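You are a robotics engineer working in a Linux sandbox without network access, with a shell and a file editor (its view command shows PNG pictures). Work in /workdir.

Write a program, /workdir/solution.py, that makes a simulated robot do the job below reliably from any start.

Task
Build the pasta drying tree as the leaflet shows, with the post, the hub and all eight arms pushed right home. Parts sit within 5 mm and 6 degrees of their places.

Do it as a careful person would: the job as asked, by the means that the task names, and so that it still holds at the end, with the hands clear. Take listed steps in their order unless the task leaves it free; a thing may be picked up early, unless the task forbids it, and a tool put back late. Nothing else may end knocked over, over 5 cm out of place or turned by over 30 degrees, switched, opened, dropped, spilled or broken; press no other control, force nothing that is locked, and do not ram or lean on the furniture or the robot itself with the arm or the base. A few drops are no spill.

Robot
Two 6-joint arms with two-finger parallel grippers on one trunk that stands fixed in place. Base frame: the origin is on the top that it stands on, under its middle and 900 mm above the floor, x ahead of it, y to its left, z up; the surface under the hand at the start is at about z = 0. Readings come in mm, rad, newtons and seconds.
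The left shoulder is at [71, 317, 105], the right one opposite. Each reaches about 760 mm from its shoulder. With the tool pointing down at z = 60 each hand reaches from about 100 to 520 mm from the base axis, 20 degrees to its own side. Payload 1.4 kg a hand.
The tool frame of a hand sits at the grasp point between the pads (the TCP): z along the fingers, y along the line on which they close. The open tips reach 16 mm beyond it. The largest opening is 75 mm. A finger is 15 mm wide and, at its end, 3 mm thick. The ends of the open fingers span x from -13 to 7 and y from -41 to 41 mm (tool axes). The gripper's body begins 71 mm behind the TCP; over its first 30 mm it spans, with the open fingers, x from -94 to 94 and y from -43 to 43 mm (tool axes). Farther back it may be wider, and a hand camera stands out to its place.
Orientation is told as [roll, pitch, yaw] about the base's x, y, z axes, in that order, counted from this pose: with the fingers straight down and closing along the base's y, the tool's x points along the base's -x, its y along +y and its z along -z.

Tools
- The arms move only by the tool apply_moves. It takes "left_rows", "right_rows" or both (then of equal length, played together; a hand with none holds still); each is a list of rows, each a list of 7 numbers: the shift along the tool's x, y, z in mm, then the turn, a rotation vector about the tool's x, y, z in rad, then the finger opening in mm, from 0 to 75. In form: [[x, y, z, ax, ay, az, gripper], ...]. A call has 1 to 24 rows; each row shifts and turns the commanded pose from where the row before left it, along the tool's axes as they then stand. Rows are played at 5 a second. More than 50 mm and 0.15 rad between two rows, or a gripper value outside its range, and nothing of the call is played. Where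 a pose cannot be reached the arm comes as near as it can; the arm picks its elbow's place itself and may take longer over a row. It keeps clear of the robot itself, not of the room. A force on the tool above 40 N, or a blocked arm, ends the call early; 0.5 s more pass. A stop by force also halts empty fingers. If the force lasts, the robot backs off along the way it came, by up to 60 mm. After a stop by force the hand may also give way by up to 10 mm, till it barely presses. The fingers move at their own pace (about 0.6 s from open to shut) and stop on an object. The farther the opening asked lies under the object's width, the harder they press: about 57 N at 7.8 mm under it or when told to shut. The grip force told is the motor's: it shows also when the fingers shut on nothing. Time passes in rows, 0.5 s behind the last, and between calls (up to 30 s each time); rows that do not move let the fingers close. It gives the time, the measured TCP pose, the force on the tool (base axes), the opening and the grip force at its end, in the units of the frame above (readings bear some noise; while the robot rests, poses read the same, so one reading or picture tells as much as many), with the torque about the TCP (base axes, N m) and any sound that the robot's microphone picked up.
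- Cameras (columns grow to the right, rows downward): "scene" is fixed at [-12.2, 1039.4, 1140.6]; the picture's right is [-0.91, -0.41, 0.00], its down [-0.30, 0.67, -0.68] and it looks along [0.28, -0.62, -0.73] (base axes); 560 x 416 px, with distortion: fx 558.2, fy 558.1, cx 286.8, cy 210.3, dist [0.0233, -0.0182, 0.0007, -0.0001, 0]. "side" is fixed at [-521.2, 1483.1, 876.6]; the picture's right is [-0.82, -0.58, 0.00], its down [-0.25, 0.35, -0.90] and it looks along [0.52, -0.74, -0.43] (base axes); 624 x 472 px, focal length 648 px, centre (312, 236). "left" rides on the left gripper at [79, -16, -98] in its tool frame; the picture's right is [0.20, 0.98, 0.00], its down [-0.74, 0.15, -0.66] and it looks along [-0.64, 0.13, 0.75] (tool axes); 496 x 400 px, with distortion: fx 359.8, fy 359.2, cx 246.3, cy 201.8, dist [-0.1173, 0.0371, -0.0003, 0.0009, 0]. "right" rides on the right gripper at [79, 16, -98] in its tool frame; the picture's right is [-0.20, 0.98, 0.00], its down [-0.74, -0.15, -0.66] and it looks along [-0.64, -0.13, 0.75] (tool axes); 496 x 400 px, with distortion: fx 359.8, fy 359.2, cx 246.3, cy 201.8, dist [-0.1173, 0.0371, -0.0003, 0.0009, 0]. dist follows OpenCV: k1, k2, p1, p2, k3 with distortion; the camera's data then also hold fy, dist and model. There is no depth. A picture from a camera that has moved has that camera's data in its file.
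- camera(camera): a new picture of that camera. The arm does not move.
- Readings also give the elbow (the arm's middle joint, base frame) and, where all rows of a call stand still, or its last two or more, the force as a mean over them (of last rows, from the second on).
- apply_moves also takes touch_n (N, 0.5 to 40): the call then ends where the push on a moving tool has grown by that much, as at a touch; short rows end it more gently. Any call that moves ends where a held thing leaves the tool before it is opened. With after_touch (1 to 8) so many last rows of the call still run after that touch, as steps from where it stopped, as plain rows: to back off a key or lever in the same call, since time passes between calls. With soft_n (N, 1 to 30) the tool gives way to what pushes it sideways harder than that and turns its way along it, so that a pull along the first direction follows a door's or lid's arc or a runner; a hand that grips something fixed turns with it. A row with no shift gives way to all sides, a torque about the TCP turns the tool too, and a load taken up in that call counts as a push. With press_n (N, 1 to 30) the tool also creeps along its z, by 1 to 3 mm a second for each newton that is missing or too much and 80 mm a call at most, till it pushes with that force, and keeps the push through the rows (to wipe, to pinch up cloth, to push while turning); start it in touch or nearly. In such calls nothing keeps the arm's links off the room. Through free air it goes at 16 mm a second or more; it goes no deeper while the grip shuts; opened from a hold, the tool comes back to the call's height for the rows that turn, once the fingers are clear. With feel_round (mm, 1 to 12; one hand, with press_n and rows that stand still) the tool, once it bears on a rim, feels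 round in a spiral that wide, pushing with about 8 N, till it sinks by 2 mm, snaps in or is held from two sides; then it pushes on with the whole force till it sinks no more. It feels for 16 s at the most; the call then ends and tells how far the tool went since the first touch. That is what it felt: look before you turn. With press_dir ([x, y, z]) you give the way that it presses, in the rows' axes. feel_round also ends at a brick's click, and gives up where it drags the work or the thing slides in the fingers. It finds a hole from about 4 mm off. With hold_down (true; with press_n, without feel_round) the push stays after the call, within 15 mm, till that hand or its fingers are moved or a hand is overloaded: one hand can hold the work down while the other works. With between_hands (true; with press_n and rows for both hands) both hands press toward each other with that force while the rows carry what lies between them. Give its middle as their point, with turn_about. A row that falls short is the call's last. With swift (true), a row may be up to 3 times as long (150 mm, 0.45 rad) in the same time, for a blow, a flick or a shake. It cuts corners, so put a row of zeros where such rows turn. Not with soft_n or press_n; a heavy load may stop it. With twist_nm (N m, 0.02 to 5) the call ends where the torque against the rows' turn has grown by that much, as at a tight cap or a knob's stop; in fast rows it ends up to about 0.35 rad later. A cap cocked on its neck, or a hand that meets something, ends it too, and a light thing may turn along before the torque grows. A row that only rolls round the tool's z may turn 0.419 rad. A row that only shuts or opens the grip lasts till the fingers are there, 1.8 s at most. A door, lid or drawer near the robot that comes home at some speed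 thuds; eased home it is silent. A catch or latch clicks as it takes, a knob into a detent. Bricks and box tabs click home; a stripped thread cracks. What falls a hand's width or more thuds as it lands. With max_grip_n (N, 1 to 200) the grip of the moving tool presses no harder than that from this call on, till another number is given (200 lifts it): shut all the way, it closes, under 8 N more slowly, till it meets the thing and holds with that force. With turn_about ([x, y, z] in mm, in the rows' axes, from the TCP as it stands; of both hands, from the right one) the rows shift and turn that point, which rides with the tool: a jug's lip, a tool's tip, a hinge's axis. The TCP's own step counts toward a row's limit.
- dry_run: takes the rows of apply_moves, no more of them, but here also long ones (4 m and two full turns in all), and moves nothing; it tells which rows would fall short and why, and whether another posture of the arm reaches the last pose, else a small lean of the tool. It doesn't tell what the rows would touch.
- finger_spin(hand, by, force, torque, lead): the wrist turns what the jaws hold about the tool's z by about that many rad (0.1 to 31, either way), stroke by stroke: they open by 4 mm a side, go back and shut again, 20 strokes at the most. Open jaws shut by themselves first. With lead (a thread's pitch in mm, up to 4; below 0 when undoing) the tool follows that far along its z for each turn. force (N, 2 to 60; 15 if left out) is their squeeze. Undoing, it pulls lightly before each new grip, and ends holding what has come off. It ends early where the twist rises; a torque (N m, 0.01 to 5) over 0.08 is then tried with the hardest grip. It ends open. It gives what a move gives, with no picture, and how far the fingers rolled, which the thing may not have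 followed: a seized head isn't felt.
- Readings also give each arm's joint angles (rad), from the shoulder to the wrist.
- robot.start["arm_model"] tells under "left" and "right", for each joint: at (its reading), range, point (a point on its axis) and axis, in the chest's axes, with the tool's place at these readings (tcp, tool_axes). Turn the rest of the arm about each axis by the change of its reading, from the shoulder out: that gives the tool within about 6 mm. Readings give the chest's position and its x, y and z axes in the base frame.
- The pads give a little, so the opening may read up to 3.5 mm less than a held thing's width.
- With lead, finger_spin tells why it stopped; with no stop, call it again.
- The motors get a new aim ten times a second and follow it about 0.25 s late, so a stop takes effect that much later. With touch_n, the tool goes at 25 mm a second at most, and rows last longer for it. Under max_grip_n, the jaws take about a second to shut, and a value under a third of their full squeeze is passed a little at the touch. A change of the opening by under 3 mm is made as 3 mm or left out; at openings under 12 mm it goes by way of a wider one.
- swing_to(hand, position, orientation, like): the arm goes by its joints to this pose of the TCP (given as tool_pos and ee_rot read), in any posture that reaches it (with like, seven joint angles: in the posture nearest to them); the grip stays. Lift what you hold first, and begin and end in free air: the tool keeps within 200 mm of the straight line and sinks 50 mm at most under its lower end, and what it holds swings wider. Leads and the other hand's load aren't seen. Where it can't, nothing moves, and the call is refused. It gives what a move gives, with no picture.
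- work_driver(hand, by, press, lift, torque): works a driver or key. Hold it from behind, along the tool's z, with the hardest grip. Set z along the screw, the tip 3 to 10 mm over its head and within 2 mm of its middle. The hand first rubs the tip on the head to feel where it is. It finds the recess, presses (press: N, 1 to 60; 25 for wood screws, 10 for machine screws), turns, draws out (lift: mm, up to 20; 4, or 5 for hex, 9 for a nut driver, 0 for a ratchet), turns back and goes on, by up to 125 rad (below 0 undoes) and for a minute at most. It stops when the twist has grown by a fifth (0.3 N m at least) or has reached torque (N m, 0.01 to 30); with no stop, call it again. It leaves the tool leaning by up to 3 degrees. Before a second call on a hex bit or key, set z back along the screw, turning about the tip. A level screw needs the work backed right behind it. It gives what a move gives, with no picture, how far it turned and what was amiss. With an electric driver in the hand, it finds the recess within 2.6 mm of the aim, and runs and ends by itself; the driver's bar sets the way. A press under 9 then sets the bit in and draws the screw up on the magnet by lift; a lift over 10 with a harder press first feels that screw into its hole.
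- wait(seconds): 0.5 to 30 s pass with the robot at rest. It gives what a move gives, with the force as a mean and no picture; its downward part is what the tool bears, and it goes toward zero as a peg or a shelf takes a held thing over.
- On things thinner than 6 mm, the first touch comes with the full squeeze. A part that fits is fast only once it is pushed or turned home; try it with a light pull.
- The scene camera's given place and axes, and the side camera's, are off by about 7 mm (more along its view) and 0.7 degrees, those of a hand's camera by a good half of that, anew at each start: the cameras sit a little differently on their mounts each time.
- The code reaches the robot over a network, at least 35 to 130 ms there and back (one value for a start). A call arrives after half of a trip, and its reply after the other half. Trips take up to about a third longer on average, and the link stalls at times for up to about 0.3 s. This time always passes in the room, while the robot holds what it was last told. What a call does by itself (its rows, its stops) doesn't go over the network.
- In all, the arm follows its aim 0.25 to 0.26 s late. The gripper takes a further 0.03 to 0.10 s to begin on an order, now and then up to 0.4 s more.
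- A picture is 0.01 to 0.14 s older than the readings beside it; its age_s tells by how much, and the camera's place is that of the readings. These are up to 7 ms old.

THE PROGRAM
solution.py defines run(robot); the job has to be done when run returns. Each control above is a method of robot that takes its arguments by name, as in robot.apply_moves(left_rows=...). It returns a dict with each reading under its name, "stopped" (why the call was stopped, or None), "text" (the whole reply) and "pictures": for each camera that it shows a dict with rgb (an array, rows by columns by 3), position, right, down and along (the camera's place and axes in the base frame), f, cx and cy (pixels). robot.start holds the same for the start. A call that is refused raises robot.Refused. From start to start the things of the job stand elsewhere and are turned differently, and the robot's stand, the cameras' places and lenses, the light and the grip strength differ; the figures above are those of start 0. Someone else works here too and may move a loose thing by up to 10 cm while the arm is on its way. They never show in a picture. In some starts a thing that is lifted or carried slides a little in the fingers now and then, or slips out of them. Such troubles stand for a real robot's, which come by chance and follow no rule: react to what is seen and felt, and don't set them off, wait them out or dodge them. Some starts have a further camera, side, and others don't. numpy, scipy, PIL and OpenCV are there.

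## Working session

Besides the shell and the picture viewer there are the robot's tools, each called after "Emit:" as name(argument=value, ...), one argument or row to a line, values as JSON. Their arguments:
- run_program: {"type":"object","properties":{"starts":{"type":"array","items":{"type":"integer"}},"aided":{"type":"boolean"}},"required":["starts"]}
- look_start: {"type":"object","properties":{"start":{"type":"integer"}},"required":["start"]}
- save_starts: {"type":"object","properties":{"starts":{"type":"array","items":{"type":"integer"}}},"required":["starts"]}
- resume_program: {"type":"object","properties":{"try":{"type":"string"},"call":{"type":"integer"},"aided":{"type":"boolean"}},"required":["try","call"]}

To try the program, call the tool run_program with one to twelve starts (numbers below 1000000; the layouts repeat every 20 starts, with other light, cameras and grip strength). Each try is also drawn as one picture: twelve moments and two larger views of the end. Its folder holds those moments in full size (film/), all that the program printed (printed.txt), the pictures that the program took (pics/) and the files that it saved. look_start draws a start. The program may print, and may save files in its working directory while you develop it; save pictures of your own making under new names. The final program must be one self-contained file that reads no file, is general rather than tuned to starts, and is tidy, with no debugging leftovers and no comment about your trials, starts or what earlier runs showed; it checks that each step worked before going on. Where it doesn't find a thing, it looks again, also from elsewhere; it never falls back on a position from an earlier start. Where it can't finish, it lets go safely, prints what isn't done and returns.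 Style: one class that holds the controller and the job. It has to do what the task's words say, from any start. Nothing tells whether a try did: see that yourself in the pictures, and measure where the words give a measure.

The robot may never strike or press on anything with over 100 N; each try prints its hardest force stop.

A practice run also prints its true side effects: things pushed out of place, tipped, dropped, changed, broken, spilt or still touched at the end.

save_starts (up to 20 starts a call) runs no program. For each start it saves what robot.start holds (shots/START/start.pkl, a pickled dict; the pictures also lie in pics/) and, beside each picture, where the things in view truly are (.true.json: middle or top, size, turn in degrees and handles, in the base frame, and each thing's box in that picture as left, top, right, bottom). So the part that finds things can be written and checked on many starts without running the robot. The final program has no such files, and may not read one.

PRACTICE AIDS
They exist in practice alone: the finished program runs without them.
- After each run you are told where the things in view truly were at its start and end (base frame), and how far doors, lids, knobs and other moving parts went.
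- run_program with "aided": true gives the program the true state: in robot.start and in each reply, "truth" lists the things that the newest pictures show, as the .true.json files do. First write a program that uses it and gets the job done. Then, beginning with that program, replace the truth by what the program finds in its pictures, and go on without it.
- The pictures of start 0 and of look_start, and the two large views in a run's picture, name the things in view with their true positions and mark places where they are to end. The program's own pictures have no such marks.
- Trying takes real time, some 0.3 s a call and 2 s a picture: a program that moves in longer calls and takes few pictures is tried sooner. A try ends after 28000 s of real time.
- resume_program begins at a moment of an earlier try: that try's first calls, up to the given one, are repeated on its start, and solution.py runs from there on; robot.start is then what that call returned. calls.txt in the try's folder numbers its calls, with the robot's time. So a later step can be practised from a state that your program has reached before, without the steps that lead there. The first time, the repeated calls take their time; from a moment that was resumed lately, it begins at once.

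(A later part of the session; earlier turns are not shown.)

Emit:
run_program(
  starts=[248,249,250,251,252,253,254,255,256,257,258,261],
  aided=false,
)

```text
start 248: the program ran to its end; ended at 1719 s after 1089 calls; force stops 0; side effects: none; picture: runs/054_start248/film.png
truly, at the start (base frame, mm): drying tree post middle [310.0, 120.0, 20.0], turned -90.0 degrees; drying tree hub middle [404.0, 416.0, 38.0], turned 28.0 degrees; drying arm middle [370.0, 494.0, 24.0], turned -90.0 degrees; drying arm middle [370.0, 538.0, 24.0], turned -90.0 degrees; drying arm middle [370.0, 582.0, 24.0], turned -90.0 degrees; drying arm middle [370.0, 626.0, 24.0], turned -90.0 degrees; drying arm middle [370.0, 44.0, 24.0], turned -90.0 degrees; drying arm middle [370.0, 0.0, 24.0], turned -90.0 degrees; drying arm middle [370.0, -44.0, 24.0], turned -90.0 degrees; drying arm middle [370.0, -88.0, 24.0], turned -90.0 degrees; pasta dough piece middle [270.0, -310.0, 8.0], turned 100.0 degrees; salad spinner lid middle [608.0, -170.0, 143.0], turned to -0.0 degrees (shut 0.0, open 100.0); spinner basket middle [610.0, -170.0, 57.0], turned to 0.0 degrees (shut 0.0, open 360.0); salad spinner middle [619.0, -170.0, 70.0], turned -90.0 degrees; salad spinner crank middle [657.0, -170.0, 184.0], turned to 0.0 degrees (shut 0.0, open 360.0); bean cup middle [239.0, 849.0, 35.0], turned 120.0 degrees
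truly, at the end (base frame, mm): drying tree post middle [369.0, 196.0, 144.0], turned 171.0 degrees; drying tree hub middle [369.0, 197.0, 284.0], turned -9.0 degrees; drying arm middle [385.0, 298.0, 277.0], turned 15.0 degrees; drying arm middle [452.0, 259.0, 277.0], turned -56.0 degrees; drying arm middle [308.0, 280.0, 278.0], turned -151.0 degrees; drying arm middle [267.0, 211.0, 277.0], turned -97.0 degrees; drying arm middle [471.0, 182.0, 277.0], turned -106.0 degrees; drying arm middle [354.0, 94.0, 277.0], turned -5.0 degrees; drying arm middle [286.0, 135.0, 277.0], turned -61.0 degrees; drying arm middle [431.0, 114.0, 277.0], turned 41.0 degrees; pasta dough piece middle [270.0, -310.0, 8.0], turned 100.0 degrees; bean cup middle [239.0, 849.0, 35.0], turned 120.0 degrees; green pastry board middle [315.0, 270.0, 12.0], turned -90.0 degrees
truly, parts that move: salad spinner lid turns from 0 (shut) to 100 (open) degrees: -0 at the start, -0 to -0 on the way, -0 at the end; spinner basket turns from 0 (shut) to 360 (open) degrees: 0 at the start, 0 to 0 on the way, 0 at the end; salad spinner crank turns from 0 (shut) to 360 (open) degrees: 0 at the start, 0 to 0 on the way, 0 at the end

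start 249: the program ran to its end; ended at 1847 s after 1117 calls; force stops 0; side effects: none; picture: runs/054_start249/film.png
truly, at the start (base frame, mm): drying tree post middle [310.0, 120.0, 20.0], turned -90.0 degrees; drying tree hub middle [390.0, 415.0, 38.0], turned -90.0 degrees; drying arm middle [370.0, 494.0, 24.0], turned -90.0 degrees; drying arm middle [370.0, 538.0, 24.0], turned -90.0 degrees; drying arm middle [370.0, 582.0, 24.0], turned -90.0 degrees; drying arm middle [370.0, 626.0, 24.0], turned -90.0 degrees; drying arm middle [370.0, 44.0, 24.0], turned -90.0 degrees; drying arm middle [370.0, 0.0, 24.0], turned -90.0 degrees; drying arm middle [370.0, -44.0, 24.0], turned -90.0 degrees; drying arm middle [370.0, -88.0, 24.0], turned -90.0 degrees; pasta dough piece middle [270.0, -310.0, 8.0], turned 100.0 degrees; salad spinner lid middle [608.0, -170.0, 143.0], turned to -0.0 degrees (shut 0.0, open 100.0); spinner basket middle [610.0, -170.0, 57.0], turned to 0.0 degrees (shut 0.0, open 360.0); salad spinner middle [619.0, -170.0, 70.0], turned -90.0 degrees; salad spinner crank middle [657.0, -170.0, 184.0], turned to 0.0 degrees (shut 0.0, open 360.0); drying tree foot middle [275.0, 270.0, 21.0], turned -90.0 degrees
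truly, at the end (base frame, mm): drying tree post middle [368.0, 198.0, 144.0], turned 172.0 degrees; drying tree hub middle [368.0, 198.0, 284.0], turned -98.0 degrees; drying arm middle [450.0, 261.0, 277.0], turned -56.0 degrees; drying arm middle [382.0, 300.0, 277.0], turned 16.0 degrees; drying arm middle [470.0, 184.0, 277.0], turned -105.0 degrees; drying arm middle [306.0, 280.0, 277.0], turned -144.0 degrees; drying arm middle [266.0, 212.0, 277.0], turned -97.0 degrees; drying arm middle [353.0, 96.0, 277.0], turned -5.0 degrees; drying arm middle [286.0, 136.0, 277.0], turned -60.0 degrees; drying arm middle [431.0, 116.0, 278.0], turned 41.0 degrees; pasta dough piece middle [270.0, -310.0, 8.0], turned 100.0 degrees; green pastry board middle [315.0, 270.0, 12.0], turned -90.0 degrees; bean cup middle [239.0, 849.0, 35.0], turned 120.0 degrees
truly, parts that move: salad spinner lid turns from 0 (shut) to 100 (open) degrees: -0 at the start, -0 to -0 on the way, -0 at the end; spinner basket turns from 0 (shut) to 360 (open) degrees: 0 at the start, 0 to 0 on the way, 0 at the end; salad spinner crank turns from 0 (shut) to 360 (open) degrees: 0 at the start, 0 to 0 on the way, 0 at the end; mill hopper turns from 0 (shut) to 90 (open) degrees: 0 at the start, 0 to 0 on the way, 0 at the end

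start 250: the program ran to its end; ended at 1546 s after 1042 calls; force stops 0; side effects: none; picture: runs/054_start250/film.png
truly, at the start (base frame, mm): drying tree post middle [360.0, 20.0, 20.0], turned -90.0 degrees; drying tree hub middle [464.0, 318.0, 38.0], turned -102.0 degrees; drying arm middle [420.0, 394.0, 24.0], turned -90.0 degrees; drying arm middle [420.0, 438.0, 24.0], turned -90.0 degrees; drying arm middle [420.0, 482.0, 24.0], turned -90.0 degrees; drying arm middle [420.0, 526.0, 24.0], turned -90.0 degrees; drying arm middle [420.0, -56.0, 24.0], turned -90.0 degrees; drying arm middle [420.0, -100.0, 24.0], turned -90.0 degrees; drying arm middle [420.0, -144.0, 24.0], turned -90.0 degrees; drying arm middle [420.0, -188.0, 24.0], turned -90.0 degrees; green pastry board middle [365.0, 170.0, 12.0], turned -90.0 degrees; drying tree foot middle [325.0, 170.0, 21.0], turned -90.0 degrees; pasta dough piece middle [320.0, -410.0, 8.0], turned 100.0 degrees; drying tree leaflet middle [640.0, 250.0, 133.0], turned -90.0 degrees; salad spinner lid middle [658.0, -270.0, 143.0], turned to -0.0 degrees (shut 0.0, open 100.0); spinner basket middle [660.0, -270.0, 57.0], turned to 0.0 degrees (shut 0.0, open 360.0)
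truly, at the end (base frame, mm): drying tree post middle [372.0, 161.0, 144.0], turned -9.0 degrees; drying tree hub middle [373.0, 161.0, 284.0], turned -99.0 degrees; drying arm middle [271.0, 176.0, 277.0], turned -91.0 degrees; drying arm middle [311.0, 243.0, 277.0], turned -150.0 degrees; drying arm middle [388.0, 263.0, 277.0], turned 15.0 degrees; drying arm middle [456.0, 222.0, 278.0], turned -57.0 degrees; drying arm middle [357.0, 59.0, 277.0], turned -5.0 degrees; drying arm middle [474.0, 144.0, 277.0], turned 104.0 degrees; drying arm middle [289.0, 100.0, 277.0], turned -61.0 degrees; drying arm middle [433.0, 77.0, 277.0], turned 39.0 degrees; pasta dough piece middle [320.0, -410.0, 8.0], turned 100.0 degrees; bean cup middle [289.0, 749.0, 35.0], turned 120.0 degrees
truly, parts that move: salad spinner lid turns from 0 (shut) to 100 (open) degrees: -0 at the start, -0 to -0 on the way, -0 at the end; spinner basket turns from 0 (shut) to 360 (open) degrees: 0 at the start, 0 to 0 on the way, 0 at the end; salad spinner crank turns from 0 (shut) to 360 (open) degrees: 0 at the start, 0 to 0 on the way, 0 at the end

start 251: the program ran to its end; ended at 1468 s after 979 calls; force stops 0; side effects: none; picture: runs/054_start251/film.png
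truly, at the start (base frame, mm): drying tree post middle [360.0, 70.0, 20.0], turned -90.0 degrees; drying tree hub middle [428.0, 371.0, 38.0], turned -80.0 degrees; drying arm middle [420.0, 444.0, 24.0], turned -90.0 degrees; drying arm middle [420.0, 488.0, 24.0], turned -90.0 degrees; drying arm middle [420.0, 532.0, 24.0], turned -90.0 degrees; drying arm middle [420.0, 576.0, 24.0], turned -90.0 degrees; drying arm middle [420.0, -6.0, 24.0], turned -90.0 degrees; drying arm middle [420.0, -50.0, 24.0], turned -90.0 degrees; drying arm middle [420.0, -94.0, 24.0], turned -90.0 degrees; drying arm middle [420.0, -138.0, 24.0], turned -90.0 degrees; pasta dough piece middle [320.0, -360.0, 8.0], turned 100.0 degrees; salad spinner lid middle [658.0, -220.0, 143.0], turned to -0.0 degrees (shut 0.0, open 100.0); spinner basket middle [660.0, -220.0, 57.0], turned to 0.0 degrees (shut 0.0, open 360.0); salad spinner middle [669.0, -220.0, 70.0], turned -90.0 degrees; bean cup middle [289.0, 799.0, 35.0], turned 120.0 degrees; salad spinner crank middle [707.0, -220.0, 184.0], turned to 0.0 degrees (shut 0.0, open 360.0)
truly, at the end (base frame, mm): drying tree post middle [366.0, 186.0, 144.0], turned 171.0 degrees; drying tree hub middle [367.0, 186.0, 284.0], turned -99.0 degrees; drying arm middle [449.0, 248.0, 277.0], turned -56.0 degrees; drying arm middle [265.0, 202.0, 277.0], turned -96.0 degrees; drying arm middle [306.0, 269.0, 278.0], turned -151.0 degrees; drying arm middle [382.0, 288.0, 277.0], turned 15.0 degrees; drying arm middle [350.0, 84.0, 277.0], turned -6.0 degrees; drying arm middle [468.0, 170.0, 277.0], turned -122.0 degrees; drying arm middle [428.0, 103.0, 277.0], turned 40.0 degrees; drying arm middle [283.0, 125.0, 277.0], turned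 -61.0 degrees; pasta dough piece middle [320.0, -360.0, 8.0], turned 100.0 degrees; bean cup middle [289.0, 799.0, 35.0], turned 120.0 degrees
truly, parts that move: salad spinner lid turns from 0 (shut) to 100 (open) degrees: -0 at the start, -0 to -0 on the way, -0 at the end; spinner basket turns from 0 (shut) to 360 (open) degrees: 0 at the start, 0 to 0 on the way, 0 at the end; salad spinner crank turns from 0 (shut) to 360 (open) degrees: 0 at the start, 0 to 0 on the way, 0 at the end

start 252: the program ran to its end; ended at 1434 s after 946 calls; force stops 0; side effects: none; picture: runs/054_start252/film.png
truly, at the start (base frame, mm): drying tree post middle [310.0, 120.0, 20.0], turned -90.0 degrees; drying tree hub middle [390.0, 415.0, 38.0], turned -90.0 degrees; drying arm middle [370.0, 494.0, 24.0], turned -90.0 degrees; drying arm middle [370.0, 538.0, 24.0], turned -90.0 degrees; drying arm middle [370.0, 582.0, 24.0], turned -90.0 degrees; drying arm middle [370.0, 626.0, 24.0], turned -90.0 degrees; drying arm middle [370.0, 44.0, 24.0], turned -90.0 degrees; drying arm middle [370.0, 0.0, 24.0], turned -90.0 degrees; drying arm middle [370.0, -44.0, 24.0], turned -90.0 degrees; drying arm middle [370.0, -88.0, 24.0], turned -90.0 degrees; pasta dough piece middle [270.0, -310.0, 8.0], turned 100.0 degrees; salad spinner lid middle [608.0, -170.0, 143.0], turned to -0.0 degrees (shut 0.0, open 100.0); bean cup middle [239.0, 849.0, 35.0], turned 120.0 degrees; spinner basket middle [610.0, -170.0, 57.0], turned to 0.0 degrees (shut 0.0, open 360.0); salad spinner middle [619.0, -170.0, 70.0], turned -90.0 degrees; salad spinner crank middle [657.0, -170.0, 184.0], turned to 0.0 degrees (shut 0.0, open 360.0)
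truly, at the end (base frame, mm): drying tree post middle [368.0, 187.0, 144.0], turned 170.0 degrees; drying tree hub middle [368.0, 187.0, 284.0], turned -100.0 degrees; drying arm middle [384.0, 289.0, 277.0], turned -12.0 degrees; drying arm middle [308.0, 271.0, 277.0], turned -151.0 degrees; drying arm middle [284.0, 128.0, 277.0], turned -52.0 degrees; drying arm middle [452.0, 247.0, 277.0], turned -55.0 degrees; drying arm middle [470.0, 170.0, 277.0], turned -107.0 degrees; drying arm middle [351.0, 85.0, 277.0], turned -6.0 degrees; drying arm middle [266.0, 203.0, 277.0], turned -98.0 degrees; drying arm middle [428.0, 103.0, 277.0], turned 39.0 degrees; pasta dough piece middle [270.0, -310.0, 8.0], turned 100.0 degrees; green pastry board middle [315.0, 270.0, 12.0], turned -90.0 degrees; bean cup middle [239.0, 849.0, 35.0], turned 120.0 degrees; drying tree foot middle [368.0, 187.0, 21.0], turned -100.0 degrees
truly, parts that move: salad spinner lid turns from 0 (shut) to 100 (open) degrees: -0 at the start, -0 to -0 on the way, -0 at the end; spinner basket turns from 0 (shut) to 360 (open) degrees: 0 at the start, 0 to 0 on the way, 0 at the end; salad spinner crank turns from 0 (shut) to 360 (open) degrees: 0 at the start, 0 to 0 on the way, 0 at the end

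start 253: the program ran to its end; ended at 1565 s after 992 calls; force stops 0; side effects: none; picture: runs/054_start253/film.png
truly, at the start (base frame, mm): drying tree post middle [360.0, 70.0, 20.0], turned -90.0 degrees; drying tree hub middle [463.0, 324.0, 38.0], turned 91.0 degrees; drying arm middle [420.0, 444.0, 24.0], turned -90.0 degrees; drying arm middle [420.0, 488.0, 24.0], turned -90.0 degrees; drying arm middle [420.0, 532.0, 24.0], turned -90.0 degrees; drying arm middle [420.0, 576.0, 24.0], turned -90.0 degrees; drying arm middle [420.0, -6.0, 24.0], turned -90.0 degrees; drying arm middle [420.0, -50.0, 24.0], turned -90.0 degrees; drying arm middle [420.0, -94.0, 24.0], turned -90.0 degrees; drying arm middle [420.0, -138.0, 24.0], turned -90.0 degrees; pasta dough piece middle [320.0, -360.0, 8.0], turned 100.0 degrees; salad spinner lid middle [658.0, -220.0, 143.0], turned to -0.0 degrees (shut 0.0, open 100.0); spinner basket middle [660.0, -220.0, 57.0], turned to 0.0 degrees (shut 0.0, open 360.0); salad spinner middle [669.0, -220.0, 70.0], turned -90.0 degrees; bean cup middle [289.0, 799.0, 35.0], turned 120.0 degrees; salad spinner crank middle [707.0, -220.0, 184.0], turned to 0.0 degrees (shut 0.0, open 360.0)
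truly, at the end (base frame, mm): drying tree post middle [366.0, 196.0, 144.0], turned 171.0 degrees; drying tree hub middle [366.0, 196.0, 284.0], turned 81.0 degrees; drying arm middle [383.0, 298.0, 277.0], turned -13.0 degrees; drying arm middle [264.0, 212.0, 277.0], turned -98.0 degrees; drying arm middle [305.0, 279.0, 277.0], turned -151.0 degrees; drying arm middle [450.0, 256.0, 278.0], turned -57.0 degrees; drying arm middle [350.0, 94.0, 277.0], turned -5.0 degrees; drying arm middle [468.0, 179.0, 277.0], turned -123.0 degrees; drying arm middle [282.0, 136.0, 278.0], turned -62.0 degrees; drying arm middle [427.0, 113.0, 277.0], turned 40.0 degrees; pasta dough piece middle [320.0, -360.0, 8.0], turned 100.0 degrees; bean cup middle [289.0, 799.0, 35.0], turned 120.0 degrees; green pastry board middle [365.0, 220.0, 12.0], turned -90.0 degrees
truly, parts that move: salad spinner lid turns from 0 (shut) to 100 (open) degrees: -0 at the start, -0 to -0 on the way, -0 at the end; spinner basket turns from 0 (shut) to 360 (open) degrees: 0 at the start, 0 to 0 on the way, 0 at the end; salad spinner crank turns from 0 (shut) to 360 (open) degrees: 0 at the start, 0 to 0 on the way, 0 at the end

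start 254: the program ran to its end; ended at 1593 s after 1030 calls; force stops 0; side effects: none; picture: runs/054_start254/film.png
truly, at the start (base frame, mm): drying tree post middle [360.0, 120.0, 20.0], turned -90.0 degrees; drying tree hub middle [468.0, 430.0, 38.0], turned -171.0 degrees; drying arm middle [420.0, 494.0, 24.0], turned -90.0 degrees; drying arm middle [420.0, 538.0, 24.0], turned -90.0 degrees; drying arm middle [420.0, 582.0, 24.0], turned -90.0 degrees; drying arm middle [420.0, 626.0, 24.0], turned -90.0 degrees; drying arm middle [420.0, 44.0, 24.0], turned -90.0 degrees; drying arm middle [420.0, 0.0, 24.0], turned -90.0 degrees; drying arm middle [420.0, -44.0, 24.0], turned -90.0 degrees; drying arm middle [420.0, -88.0, 24.0], turned -90.0 degrees; pasta dough piece middle [320.0, -310.0, 8.0], turned 100.0 degrees; salad spinner lid middle [658.0, -170.0, 143.0], turned to -0.0 degrees (shut 0.0, open 100.0); spinner basket middle [660.0, -170.0, 57.0], turned to 0.0 degrees (shut 0.0, open 360.0); salad spinner middle [669.0, -170.0, 70.0], turned -90.0 degrees; salad spinner crank middle [707.0, -170.0, 184.0], turned to 0.0 degrees (shut 0.0, open 360.0); drying tree foot middle [325.0, 270.0, 21.0], turned -90.0 degrees
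truly, at the end (base frame, mm): drying tree post middle [369.0, 204.0, 144.0], turned 172.0 degrees; drying tree hub middle [369.0, 204.0, 284.0], turned 173.0 degrees; drying arm middle [450.0, 268.0, 277.0], turned -55.0 degrees; drying arm middle [305.0, 285.0, 277.0], turned -149.0 degrees; drying arm middle [287.0, 141.0, 278.0], turned -50.0 degrees; drying arm middle [383.0, 306.0, 277.0], turned 16.0 degrees; drying arm middle [267.0, 217.0, 277.0], turned -96.0 degrees; drying arm middle [355.0, 102.0, 277.0], turned -5.0 degrees; drying arm middle [471.0, 190.0, 277.0], turned -121.0 degrees; drying arm middle [431.0, 122.0, 277.0], turned 40.0 degrees; pasta dough piece middle [320.0, -310.0, 8.0], turned 100.0 degrees; bean cup middle [289.0, 849.0, 35.0], turned 120.0 degrees; green pastry board middle [365.0, 270.0, 12.0], turned -90.0 degrees
truly, parts that move: salad spinner lid turns from 0 (shut) to 100 (open) degrees: -0 at the start, -0 to -0 on the way, -0 at the end; spinner basket turns from 0 (shut) to 360 (open) degrees: 0 at the start, 0 to 0 on the way, 0 at the end; salad spinner crank turns from 0 (shut) to 360 (open) degrees: 0 at the start, 0 to 0 on the way, 0 at the end

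start 255: the program ran to its end; ended at 1489 s after 964 calls; force stops 0; side effects: none; picture: runs/054_start255/film.png
truly, at the start (base frame, mm): drying tree post middle [360.0, 70.0, 20.0], turned -90.0 degrees; drying tree hub middle [440.0, 365.0, 38.0], turned -90.0 degrees; drying arm middle [420.0, 444.0, 24.0], turned -90.0 degrees; drying arm middle [420.0, 488.0, 24.0], turned -90.0 degrees; drying arm middle [420.0, 532.0, 24.0], turned -90.0 degrees; drying arm middle [420.0, 576.0, 24.0], turned -90.0 degrees; drying arm middle [420.0, -6.0, 24.0], turned -90.0 degrees; drying arm middle [420.0, -50.0, 24.0], turned -90.0 degrees; drying arm middle [420.0, -94.0, 24.0], turned -90.0 degrees; drying arm middle [420.0, -138.0, 24.0], turned -90.0 degrees; pasta dough piece middle [320.0, -360.0, 8.0], turned 100.0 degrees; salad spinner lid middle [658.0, -220.0, 143.0], turned to -0.0 degrees (shut 0.0, open 100.0); spinner basket middle [660.0, -220.0, 57.0], turned to 0.0 degrees (shut 0.0, open 360.0); salad spinner middle [669.0, -220.0, 70.0], turned -90.0 degrees; bean cup middle [289.0, 799.0, 35.0], turned 120.0 degrees; salad spinner crank middle [707.0, -220.0, 184.0], turned to 0.0 degrees (shut 0.0, open 360.0)
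truly, at the end (base frame, mm): drying tree post middle [363.0, 204.0, 144.0], turned 172.0 degrees; drying tree hub middle [363.0, 204.0, 284.0], turned -99.0 degrees; drying arm middle [261.0, 219.0, 277.0], turned -97.0 degrees; drying arm middle [379.0, 306.0, 277.0], turned 15.0 degrees; drying arm middle [302.0, 287.0, 277.0], turned -151.0 degrees; drying arm middle [446.0, 265.0, 277.0], turned -57.0 degrees; drying arm middle [346.0, 103.0, 277.0], turned -6.0 degrees; drying arm middle [465.0, 190.0, 277.0], turned -122.0 degrees; drying arm middle [280.0, 144.0, 277.0], turned -61.0 degrees; drying arm middle [424.0, 121.0, 278.0], turned 40.0 degrees; pasta dough piece middle [320.0, -360.0, 8.0], turned 100.0 degrees; green pastry board middle [365.0, 220.0, 12.0], turned -90.0 degrees; drying tree foot middle [363.0, 205.0, 21.0], turned -97.0 degrees
truly, parts that move: salad spinner lid turns from 0 (shut) to 100 (open) degrees: -0 at the start, -0 to -0 on the way, -0 at the end; spinner basket turns from 0 (shut) to 360 (open) degrees: 0 at the start, 0 to 0 on the way, 0 at the end; salad spinner crank turns from 0 (shut) to 360 (open) degrees: 0 at the start, 0 to 0 on the way, 0 at the end; middle bench drawer slides from 0 (shut) to 330 (open) mm: 0 at the start, 0 to 0 on the way, 0 at the end

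start 256: the program ran to its end; ended at 1543 s after 999 calls; force stops 0; side effects: none; picture: runs/054_start256/film.png
truly, at the start (base frame, mm): drying tree post middle [360.0, 120.0, 20.0], turned -90.0 degrees; drying tree hub middle [464.0, 416.0, 38.0], turned 160.0 degrees; drying arm middle [420.0, 494.0, 24.0], turned -90.0 degrees; drying arm middle [420.0, 538.0, 24.0], turned -90.0 degrees; drying arm middle [420.0, 582.0, 24.0], turned -90.0 degrees; drying arm middle [420.0, 626.0, 24.0], turned -90.0 degrees; drying arm middle [420.0, 44.0, 24.0], turned -90.0 degrees; drying arm middle [420.0, 0.0, 24.0], turned -90.0 degrees; drying arm middle [420.0, -44.0, 24.0], turned -90.0 degrees; drying arm middle [420.0, -88.0, 24.0], turned -90.0 degrees; pasta dough piece middle [320.0, -310.0, 8.0], turned 100.0 degrees; bean cup middle [289.0, 849.0, 35.0], turned 120.0 degrees; salad spinner lid middle [658.0, -170.0, 143.0], turned to -0.0 degrees (shut 0.0, open 100.0); spinner basket middle [660.0, -170.0, 57.0], turned to 0.0 degrees (shut 0.0, open 360.0); salad spinner middle [669.0, -170.0, 70.0], turned -90.0 degrees; salad spinner crank middle [707.0, -170.0, 184.0], turned to 0.0 degrees (shut 0.0, open 360.0)
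truly, at the end (base frame, mm): drying tree post middle [377.0, 198.0, 144.0], turned 167.0 degrees; drying tree hub middle [377.0, 198.0, 284.0], turned 168.0 degrees; drying arm middle [463.0, 254.0, 277.0], turned -60.0 degrees; drying arm middle [320.0, 284.0, 277.0], turned -154.0 degrees; drying arm middle [290.0, 142.0, 278.0], turned -54.0 degrees; drying arm middle [275.0, 218.0, 277.0], turned -102.0 degrees; drying arm middle [398.0, 299.0, 277.0], turned -15.0 degrees; drying arm middle [356.0, 97.0, 277.0], turned -9.0 degrees; drying arm middle [478.0, 178.0, 277.0], turned 103.0 degrees; drying arm middle [434.0, 112.0, 277.0], turned 37.0 degrees; pasta dough piece middle [320.0, -310.0, 8.0], turned 100.0 degrees; green pastry board middle [365.0, 270.0, 12.0], turned -90.0 degrees; drying tree foot middle [377.0, 198.0, 21.0], turned -103.0 degrees
truly, parts that move: salad spinner lid turns from 0 (shut) to 100 (open) degrees: -0 at the start, -0 to -0 on the way, -0 at the end; spinner basket turns from 0 (shut) to 360 (open) degrees: 0 at the start, 0 to 0 on the way, 0 at the end; salad spinner crank turns from 0 (shut) to 360 (open) degrees: 0 at the start, 0 to 0 on the way, 0 at the end

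start 257: the program ran to its end; ended at 1826 s after 1127 calls; force stops 0; side effects: none; picture: runs/054_start257/film.png
truly, at the start (base frame, mm): drying tree post middle [360.0, 70.0, 20.0], turned -90.0 degrees; drying tree hub middle [489.0, 337.0, 38.0], turned 93.0 degrees; drying arm middle [420.0, 444.0, 24.0], turned -90.0 degrees; drying arm middle [420.0, 488.0, 24.0], turned -90.0 degrees; drying arm middle [420.0, 532.0, 24.0], turned -90.0 degrees; drying arm middle [420.0, 576.0, 24.0], turned -90.0 degrees; drying arm middle [420.0, -6.0, 24.0], turned -90.0 degrees; drying arm middle [420.0, -50.0, 24.0], turned -90.0 degrees; drying arm middle [420.0, -94.0, 24.0], turned -90.0 degrees; drying arm middle [420.0, -138.0, 24.0], turned -90.0 degrees; pasta dough piece middle [320.0, -360.0, 8.0], turned 100.0 degrees; bean cup middle [289.0, 799.0, 35.0], turned 120.0 degrees; salad spinner lid middle [658.0, -220.0, 143.0], turned to -0.0 degrees (shut 0.0, open 100.0); spinner basket middle [660.0, -220.0, 57.0], turned to 0.0 degrees (shut 0.0, open 360.0); salad spinner middle [669.0, -220.0, 70.0], turned -90.0 degrees; salad spinner crank middle [707.0, -220.0, 184.0], turned to 0.0 degrees (shut 0.0, open 360.0)
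truly, at the end (base frame, mm): drying tree post middle [384.0, 193.0, 144.0], turned -99.0 degrees; drying tree hub middle [384.0, 193.0, 284.0], turned 83.0 degrees; drying arm middle [282.0, 206.0, 277.0], turned -94.0 degrees; drying arm middle [320.0, 274.0, 277.0], turned -149.0 degrees; drying arm middle [397.0, 295.0, 277.0], turned 17.0 degrees; drying arm middle [465.0, 257.0, 277.0], turned -55.0 degrees; drying arm middle [372.0, 90.0, 277.0], turned -4.0 degrees; drying arm middle [487.0, 180.0, 277.0], turned -121.0 degrees; drying arm middle [303.0, 130.0, 278.0], turned -60.0 degrees; drying arm middle [448.0, 112.0, 277.0], turned 41.0 degrees; pasta dough piece middle [320.0, -360.0, 8.0], turned 100.0 degrees; bean cup middle [289.0, 799.0, 35.0], turned 120.0 degrees; green pastry board middle [365.0, 220.0, 12.0], turned -90.0 degrees
truly, parts that move: salad spinner lid turns from 0 (shut) to 100 (open) degrees: -0 at the start, -0 to -0 on the way, -0 at the end; spinner basket turns from 0 (shut) to 360 (open) degrees: 0 at the start, 0 to 0 on the way, 0 at the end; salad spinner crank turns from 0 (shut) to 360 (open) degrees: 0 at the start, 0 to 0 on the way, 0 at the end; middle bench drawer slides from 0 (shut) to 330 (open) mm: 0 at the start, 0 to 0 on the way, 0 at the end

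start 258: the program ran to its end; ended at 1628 s after 1000 calls; force stops 0; side effects: none; picture: runs/054_start258/film.png
truly, at the start (base frame, mm): drying tree post middle [360.0, 120.0, 20.0], turned -90.0 degrees; drying tree hub middle [482.0, 429.0, 38.0], turned -12.0 degrees; drying arm middle [420.0, 494.0, 24.0], turned -90.0 degrees; drying arm middle [420.0, 538.0, 24.0], turned -90.0 degrees; drying arm middle [420.0, 582.0, 24.0], turned -90.0 degrees; drying arm middle [420.0, 626.0, 24.0], turned -90.0 degrees; drying arm middle [420.0, 44.0, 24.0], turned -90.0 degrees; drying arm middle [420.0, 0.0, 24.0], turned -90.0 degrees; drying arm middle [420.0, -44.0, 24.0], turned -90.0 degrees; drying arm middle [420.0, -88.0, 24.0], turned -90.0 degrees; pasta dough piece middle [320.0, -310.0, 8.0], turned 100.0 degrees; salad spinner lid middle [658.0, -170.0, 143.0], turned to -0.0 degrees (shut 0.0, open 100.0); spinner basket middle [660.0, -170.0, 57.0], turned to 0.0 degrees (shut 0.0, open 360.0); salad spinner middle [669.0, -170.0, 70.0], turned -90.0 degrees; salad spinner crank middle [707.0, -170.0, 184.0], turned to 0.0 degrees (shut 0.0, open 360.0); drying tree foot middle [325.0, 270.0, 21.0], turned -90.0 degrees
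truly, at the end (base frame, mm): drying tree post middle [378.0, 199.0, 144.0], turned -98.0 degrees; drying tree hub middle [377.0, 199.0, 284.0], turned -8.0 degrees; drying arm middle [439.0, 116.0, 277.0], turned -140.0 degrees; drying arm middle [392.0, 301.0, 277.0], turned 16.0 degrees; drying arm middle [459.0, 262.0, 277.0], turned -56.0 degrees; drying arm middle [316.0, 282.0, 278.0], turned -150.0 degrees; drying arm middle [275.0, 213.0, 277.0], turned -97.0 degrees; drying arm middle [362.0, 97.0, 277.0], turned -5.0 degrees; drying arm middle [479.0, 185.0, 277.0], turned 106.0 degrees; drying arm middle [295.0, 137.0, 277.0], turned -60.0 degrees; pasta dough piece middle [320.0, -310.0, 8.0], turned 100.0 degrees; green pastry board middle [365.0, 270.0, 12.0], turned -90.0 degrees; bean cup middle [289.0, 849.0, 35.0], turned 120.0 degrees
truly, parts that move: salad spinner lid turns from 0 (shut) to 100 (open) degrees: -0 at the start, -0 to -0 on the way, -0 at the end; spinner basket turns from 0 (shut) to 360 (open) degrees: 0 at the start, 0 to 0 on the way, 0 at the end; salad spinner crank turns from 0 (shut) to 360 (open) degrees: 0 at the start, 0 to 0 on the way, 0 at the end

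start 261: the program ran to its end; ended at 1505 s after 931 calls; force stops 0; side effects: none; picture: runs/054_start261/film.png
truly, at the start (base frame, mm): drying tree post middle [360.0, 20.0, 20.0], turned -90.0 degrees; drying tree hub middle [485.0, 276.0, 38.0], turned 10.0 degrees; drying arm middle [420.0, 394.0, 24.0], turned -90.0 degrees; drying arm middle [420.0, 438.0, 24.0], turned -90.0 degrees; drying arm middle [420.0, 482.0, 24.0], turned -90.0 degrees; drying arm middle [420.0, 526.0, 24.0], turned -90.0 degrees; drying arm middle [420.0, -56.0, 24.0], turned -90.0 degrees; drying arm middle [420.0, -100.0, 24.0], turned -90.0 degrees; drying arm middle [420.0, -144.0, 24.0], turned -90.0 degrees; drying arm middle [420.0, -188.0, 24.0], turned -90.0 degrees; green pastry board middle [365.0, 170.0, 12.0], turned -90.0 degrees; drying tree foot middle [325.0, 170.0, 21.0], turned -90.0 degrees; pasta dough piece middle [320.0, -410.0, 8.0], turned 100.0 degrees; drying tree leaflet middle [640.0, 250.0, 133.0], turned -90.0 degrees; salad spinner lid middle [658.0, -270.0, 143.0], turned to -0.0 degrees (shut 0.0, open 100.0); spinner basket middle [660.0, -270.0, 57.0], turned to 0.0 degrees (shut 0.0, open 360.0)
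truly, at the end (base frame, mm): drying tree post middle [362.0, 176.0, 144.0], turned 0.0 degrees; drying tree hub middle [362.0, 176.0, 284.0], turned -1.0 degrees; drying arm middle [259.0, 178.0, 277.0], turned -88.0 degrees; drying arm middle [363.0, 279.0, 277.0], turned 23.0 degrees; drying arm middle [290.0, 250.0, 277.0], turned -143.0 degrees; drying arm middle [436.0, 248.0, 278.0], turned -49.0 degrees; drying arm middle [433.0, 101.0, 277.0], turned -129.0 degrees; drying arm middle [465.0, 175.0, 277.0], turned 113.0 degrees; drying arm middle [288.0, 104.0, 277.0], turned -53.0 degrees; drying arm middle [360.0, 73.0, 277.0], turned 23.0 degrees; pasta dough piece middle [320.0, -410.0, 8.0], turned 100.0 degrees; bean cup middle [289.0, 749.0, 35.0], turned 120.0 degrees
truly, parts that move: salad spinner lid turns from 0 (shut) to 100 (open) degrees: -0 at the start, -0 to -0 on the way, -0 at the end; spinner basket turns from 0 (shut) to 360 (open) degrees: 0 at the start, 0 to 0 on the way, 0 at the end; salad spinner crank turns from 0 (shut) to 360 (open) degrees: 0 at the start, 0 to 0 on the way, 0 at the end; middle bench drawer slides from 0 (shut) to 330 (open) mm: 0 at the start, 0 to 0 on the way, 0 at the end
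```

```bash
cd /workdir/tmp && cat > m054.py <<'EOF'
import numpy as np, meas as M
def meas(n,h,y,R):
    d=np.array(R,float)-h; r=np.hypot(d[:,0],d[:,1]); az=(np.degrees(np.arctan2(d[:,1],d[:,0]))-y+22.5)%45-22.5
    side=np.radians(az)*r; off=np.sqrt((r-102.39)**2+side**2+(d[:,2]+2.83)**2)
    print(n,len(R),'r %.1f-%.1f'%(r.min(),r.max()),' '.join('%+.1f'%s for s in side),'worst %.2f mm  %.1f deg'%(off.max(),np.degrees(off.max()/75)))
meas(248,[369,197,284],-9,[[385,298,277],[452,259,277],[308,280,278],[267,211,277],[471,182,277],[354,94,277],[286,135,277],[431,114,277]])
meas(249,[368,198,284],-98,[[450,261,277],[382,300,277],[470,184,277],[306,280,277],[266,212,277],[353,96,277],[286,136,277],[431,116,278]])
meas(250,[373,161,284],-99,[[271,176,277],[311,243,277],[388,263,277],[456,222,278],[357,59,277],[474,144,277],[289,100,277],[433,77,277]])
meas(251,[367,186,284],-99,[[449,248,277],[265,202,277],[306,269,278],[382,288,277],[350,84,277],[468,170,277],[428,103,277],[283,125,277]])
meas(252,[368,187,284],-100,[[384,289,277],[308,271,277],[284,128,277],[452,247,277],[470,170,277],[351,85,277],[266,203,277],[428,103,277]])
meas(253,[366,196,284],81,[[383,298,277],[264,212,277],[305,279,277],[450,256,278],[350,94,277],[468,179,277],[282,136,278],[427,113,277]])
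meas(254,[369,204,284],173,[[450,268,277],[305,285,277],[287,141,278],[383,306,277],[267,217,277],[355,102,277],[471,190,277],[431,122,277]])
meas(255,[363,204,284],-99,[[261,219,277],[379,306,277],[302,287,277],[446,265,277],[346,103,277],[465,190,277],[280,144,277],[424,121,278]])
meas(256,[377,198,284],168,[[463,254,277],[320,284,277],[290,142,278],[275,218,277],[398,299,277],[356,97,277],[478,178,277],[434,112,277]])
meas(257,[384,193,284],83,[[282,206,277],[320,274,277],[397,295,277],[465,257,277],[372,90,277],[487,180,277],[303,130,278],[448,112,277]])
meas(258,[377,199,284],-8,[[439,116,277],[392,301,277],[459,262,277],[316,282,278],[275,213,277],[362,97,277],[479,185,277],[295,137,277]])
meas(261,[362,176,284],-1,[[259,178,277],[363,279,277],[290,250,277],[436,248,278],[433,101,277],[465,175,277],[288,104,277],[360,73,277]])
EOF
python m054.py; cd ..; wc -c runs/054_start*/printed.txt; cmp solution.py dev/final_v6.py && cmp solution.py runs/054_start261/solution.py && echo same
python - <<'EOF'
import cv2,glob,numpy as np
ims=[]
for d in sorted(glob.glob('/workdir/runs/054_start*')):
    f=sorted(glob.glob(d+'/film/*.png'))[-1]; im=cv2.resize(cv2.imread(f),(440,327),interpolation=cv2.INTER_AREA)
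    cv2.putText(im,d[-3:],(5,22),0,.7,(0,255,255),2); ims.append(im)
cv2.imwrite('/workdir/tmp/ends.png',np.vstack([np.hstack(ims[k:k+4]) for k in (0,4,8)]))
EOF
```

```text
248 8 r 102.3-104.1 -0.0 +1.4 +0.6 +2.1 +1.1 +1.3 +1.4 +1.4 worst 4.72 mm  3.6 deg
249 8 r 102.8-103.4 +1.0 +0.3 +0.3 +0.2 +0.3 -0.7 +0.2 +1.0 worst 4.40 mm  3.4 deg
250 8 r 102.4-103.8 +1.1 +2.0 +1.1 +0.6 +0.2 -1.0 -0.0 -0.8 worst 4.63 mm  3.5 deg
251 8 r 102.3-103.8 +2.0 +0.2 +0.6 +1.1 -0.8 -0.0 +0.6 -0.0 worst 4.63 mm  3.5 deg
252 8 r 102.6-103.4 +2.0 +1.0 +0.1 +1.0 +1.0 +1.0 +2.0 +1.0 worst 4.68 mm  3.6 deg
253 8 r 103.0-103.4 -0.8 +0.2 +0.6 -0.8 +0.2 -0.8 -0.8 +0.6 worst 4.37 mm  3.3 deg
254 8 r 102.8-103.4 +0.6 +0.6 -0.8 -1.5 -0.5 -1.5 -1.5 -1.6 worst 4.50 mm  3.4 deg
255 8 r 102.4-103.2 +1.1 +0.2 +0.6 +0.6 -1.0 +2.1 -0.2 +0.6 worst 4.72 mm  3.6 deg
256 8 r 102.6-103.9 +0.1 +1.0 -0.4 +1.6 +0.5 +0.5 +1.4 +1.0 worst 4.74 mm  3.6 deg
257 8 r 102.6-103.8 -0.5 +0.6 -0.5 +0.6 +0.6 -0.4 -0.2 +0.6 worst 4.42 mm  3.4 deg
258 8 r 102.8-103.6 -0.4 -0.7 +1.0 -1.2 +0.3 -0.7 +0.3 +0.2 worst 4.40 mm  3.4 deg
261 8 r 103.0-103.3 -0.2 +0.8 +0.4 +0.4 -1.0 +0.8 +0.4 -0.2 worst 4.38 mm  3.3 deg
0 runs/054_start248/printed.txt
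0 runs/054_start249/printed.txt
0 runs/054_start250/printed.txt
0 runs/054_start251/printed.txt
0 runs/054_start252/printed.txt
0 runs/054_start253/printed.txt
0 runs/054_start254/printed.txt
0 runs/054_start255/printed.txt
0 runs/054_start256/printed.txt
0 runs/054_start257/printed.txt
0 runs/054_start258/printed.txt
0 runs/054_start261/printed.txt
0 total
same
```

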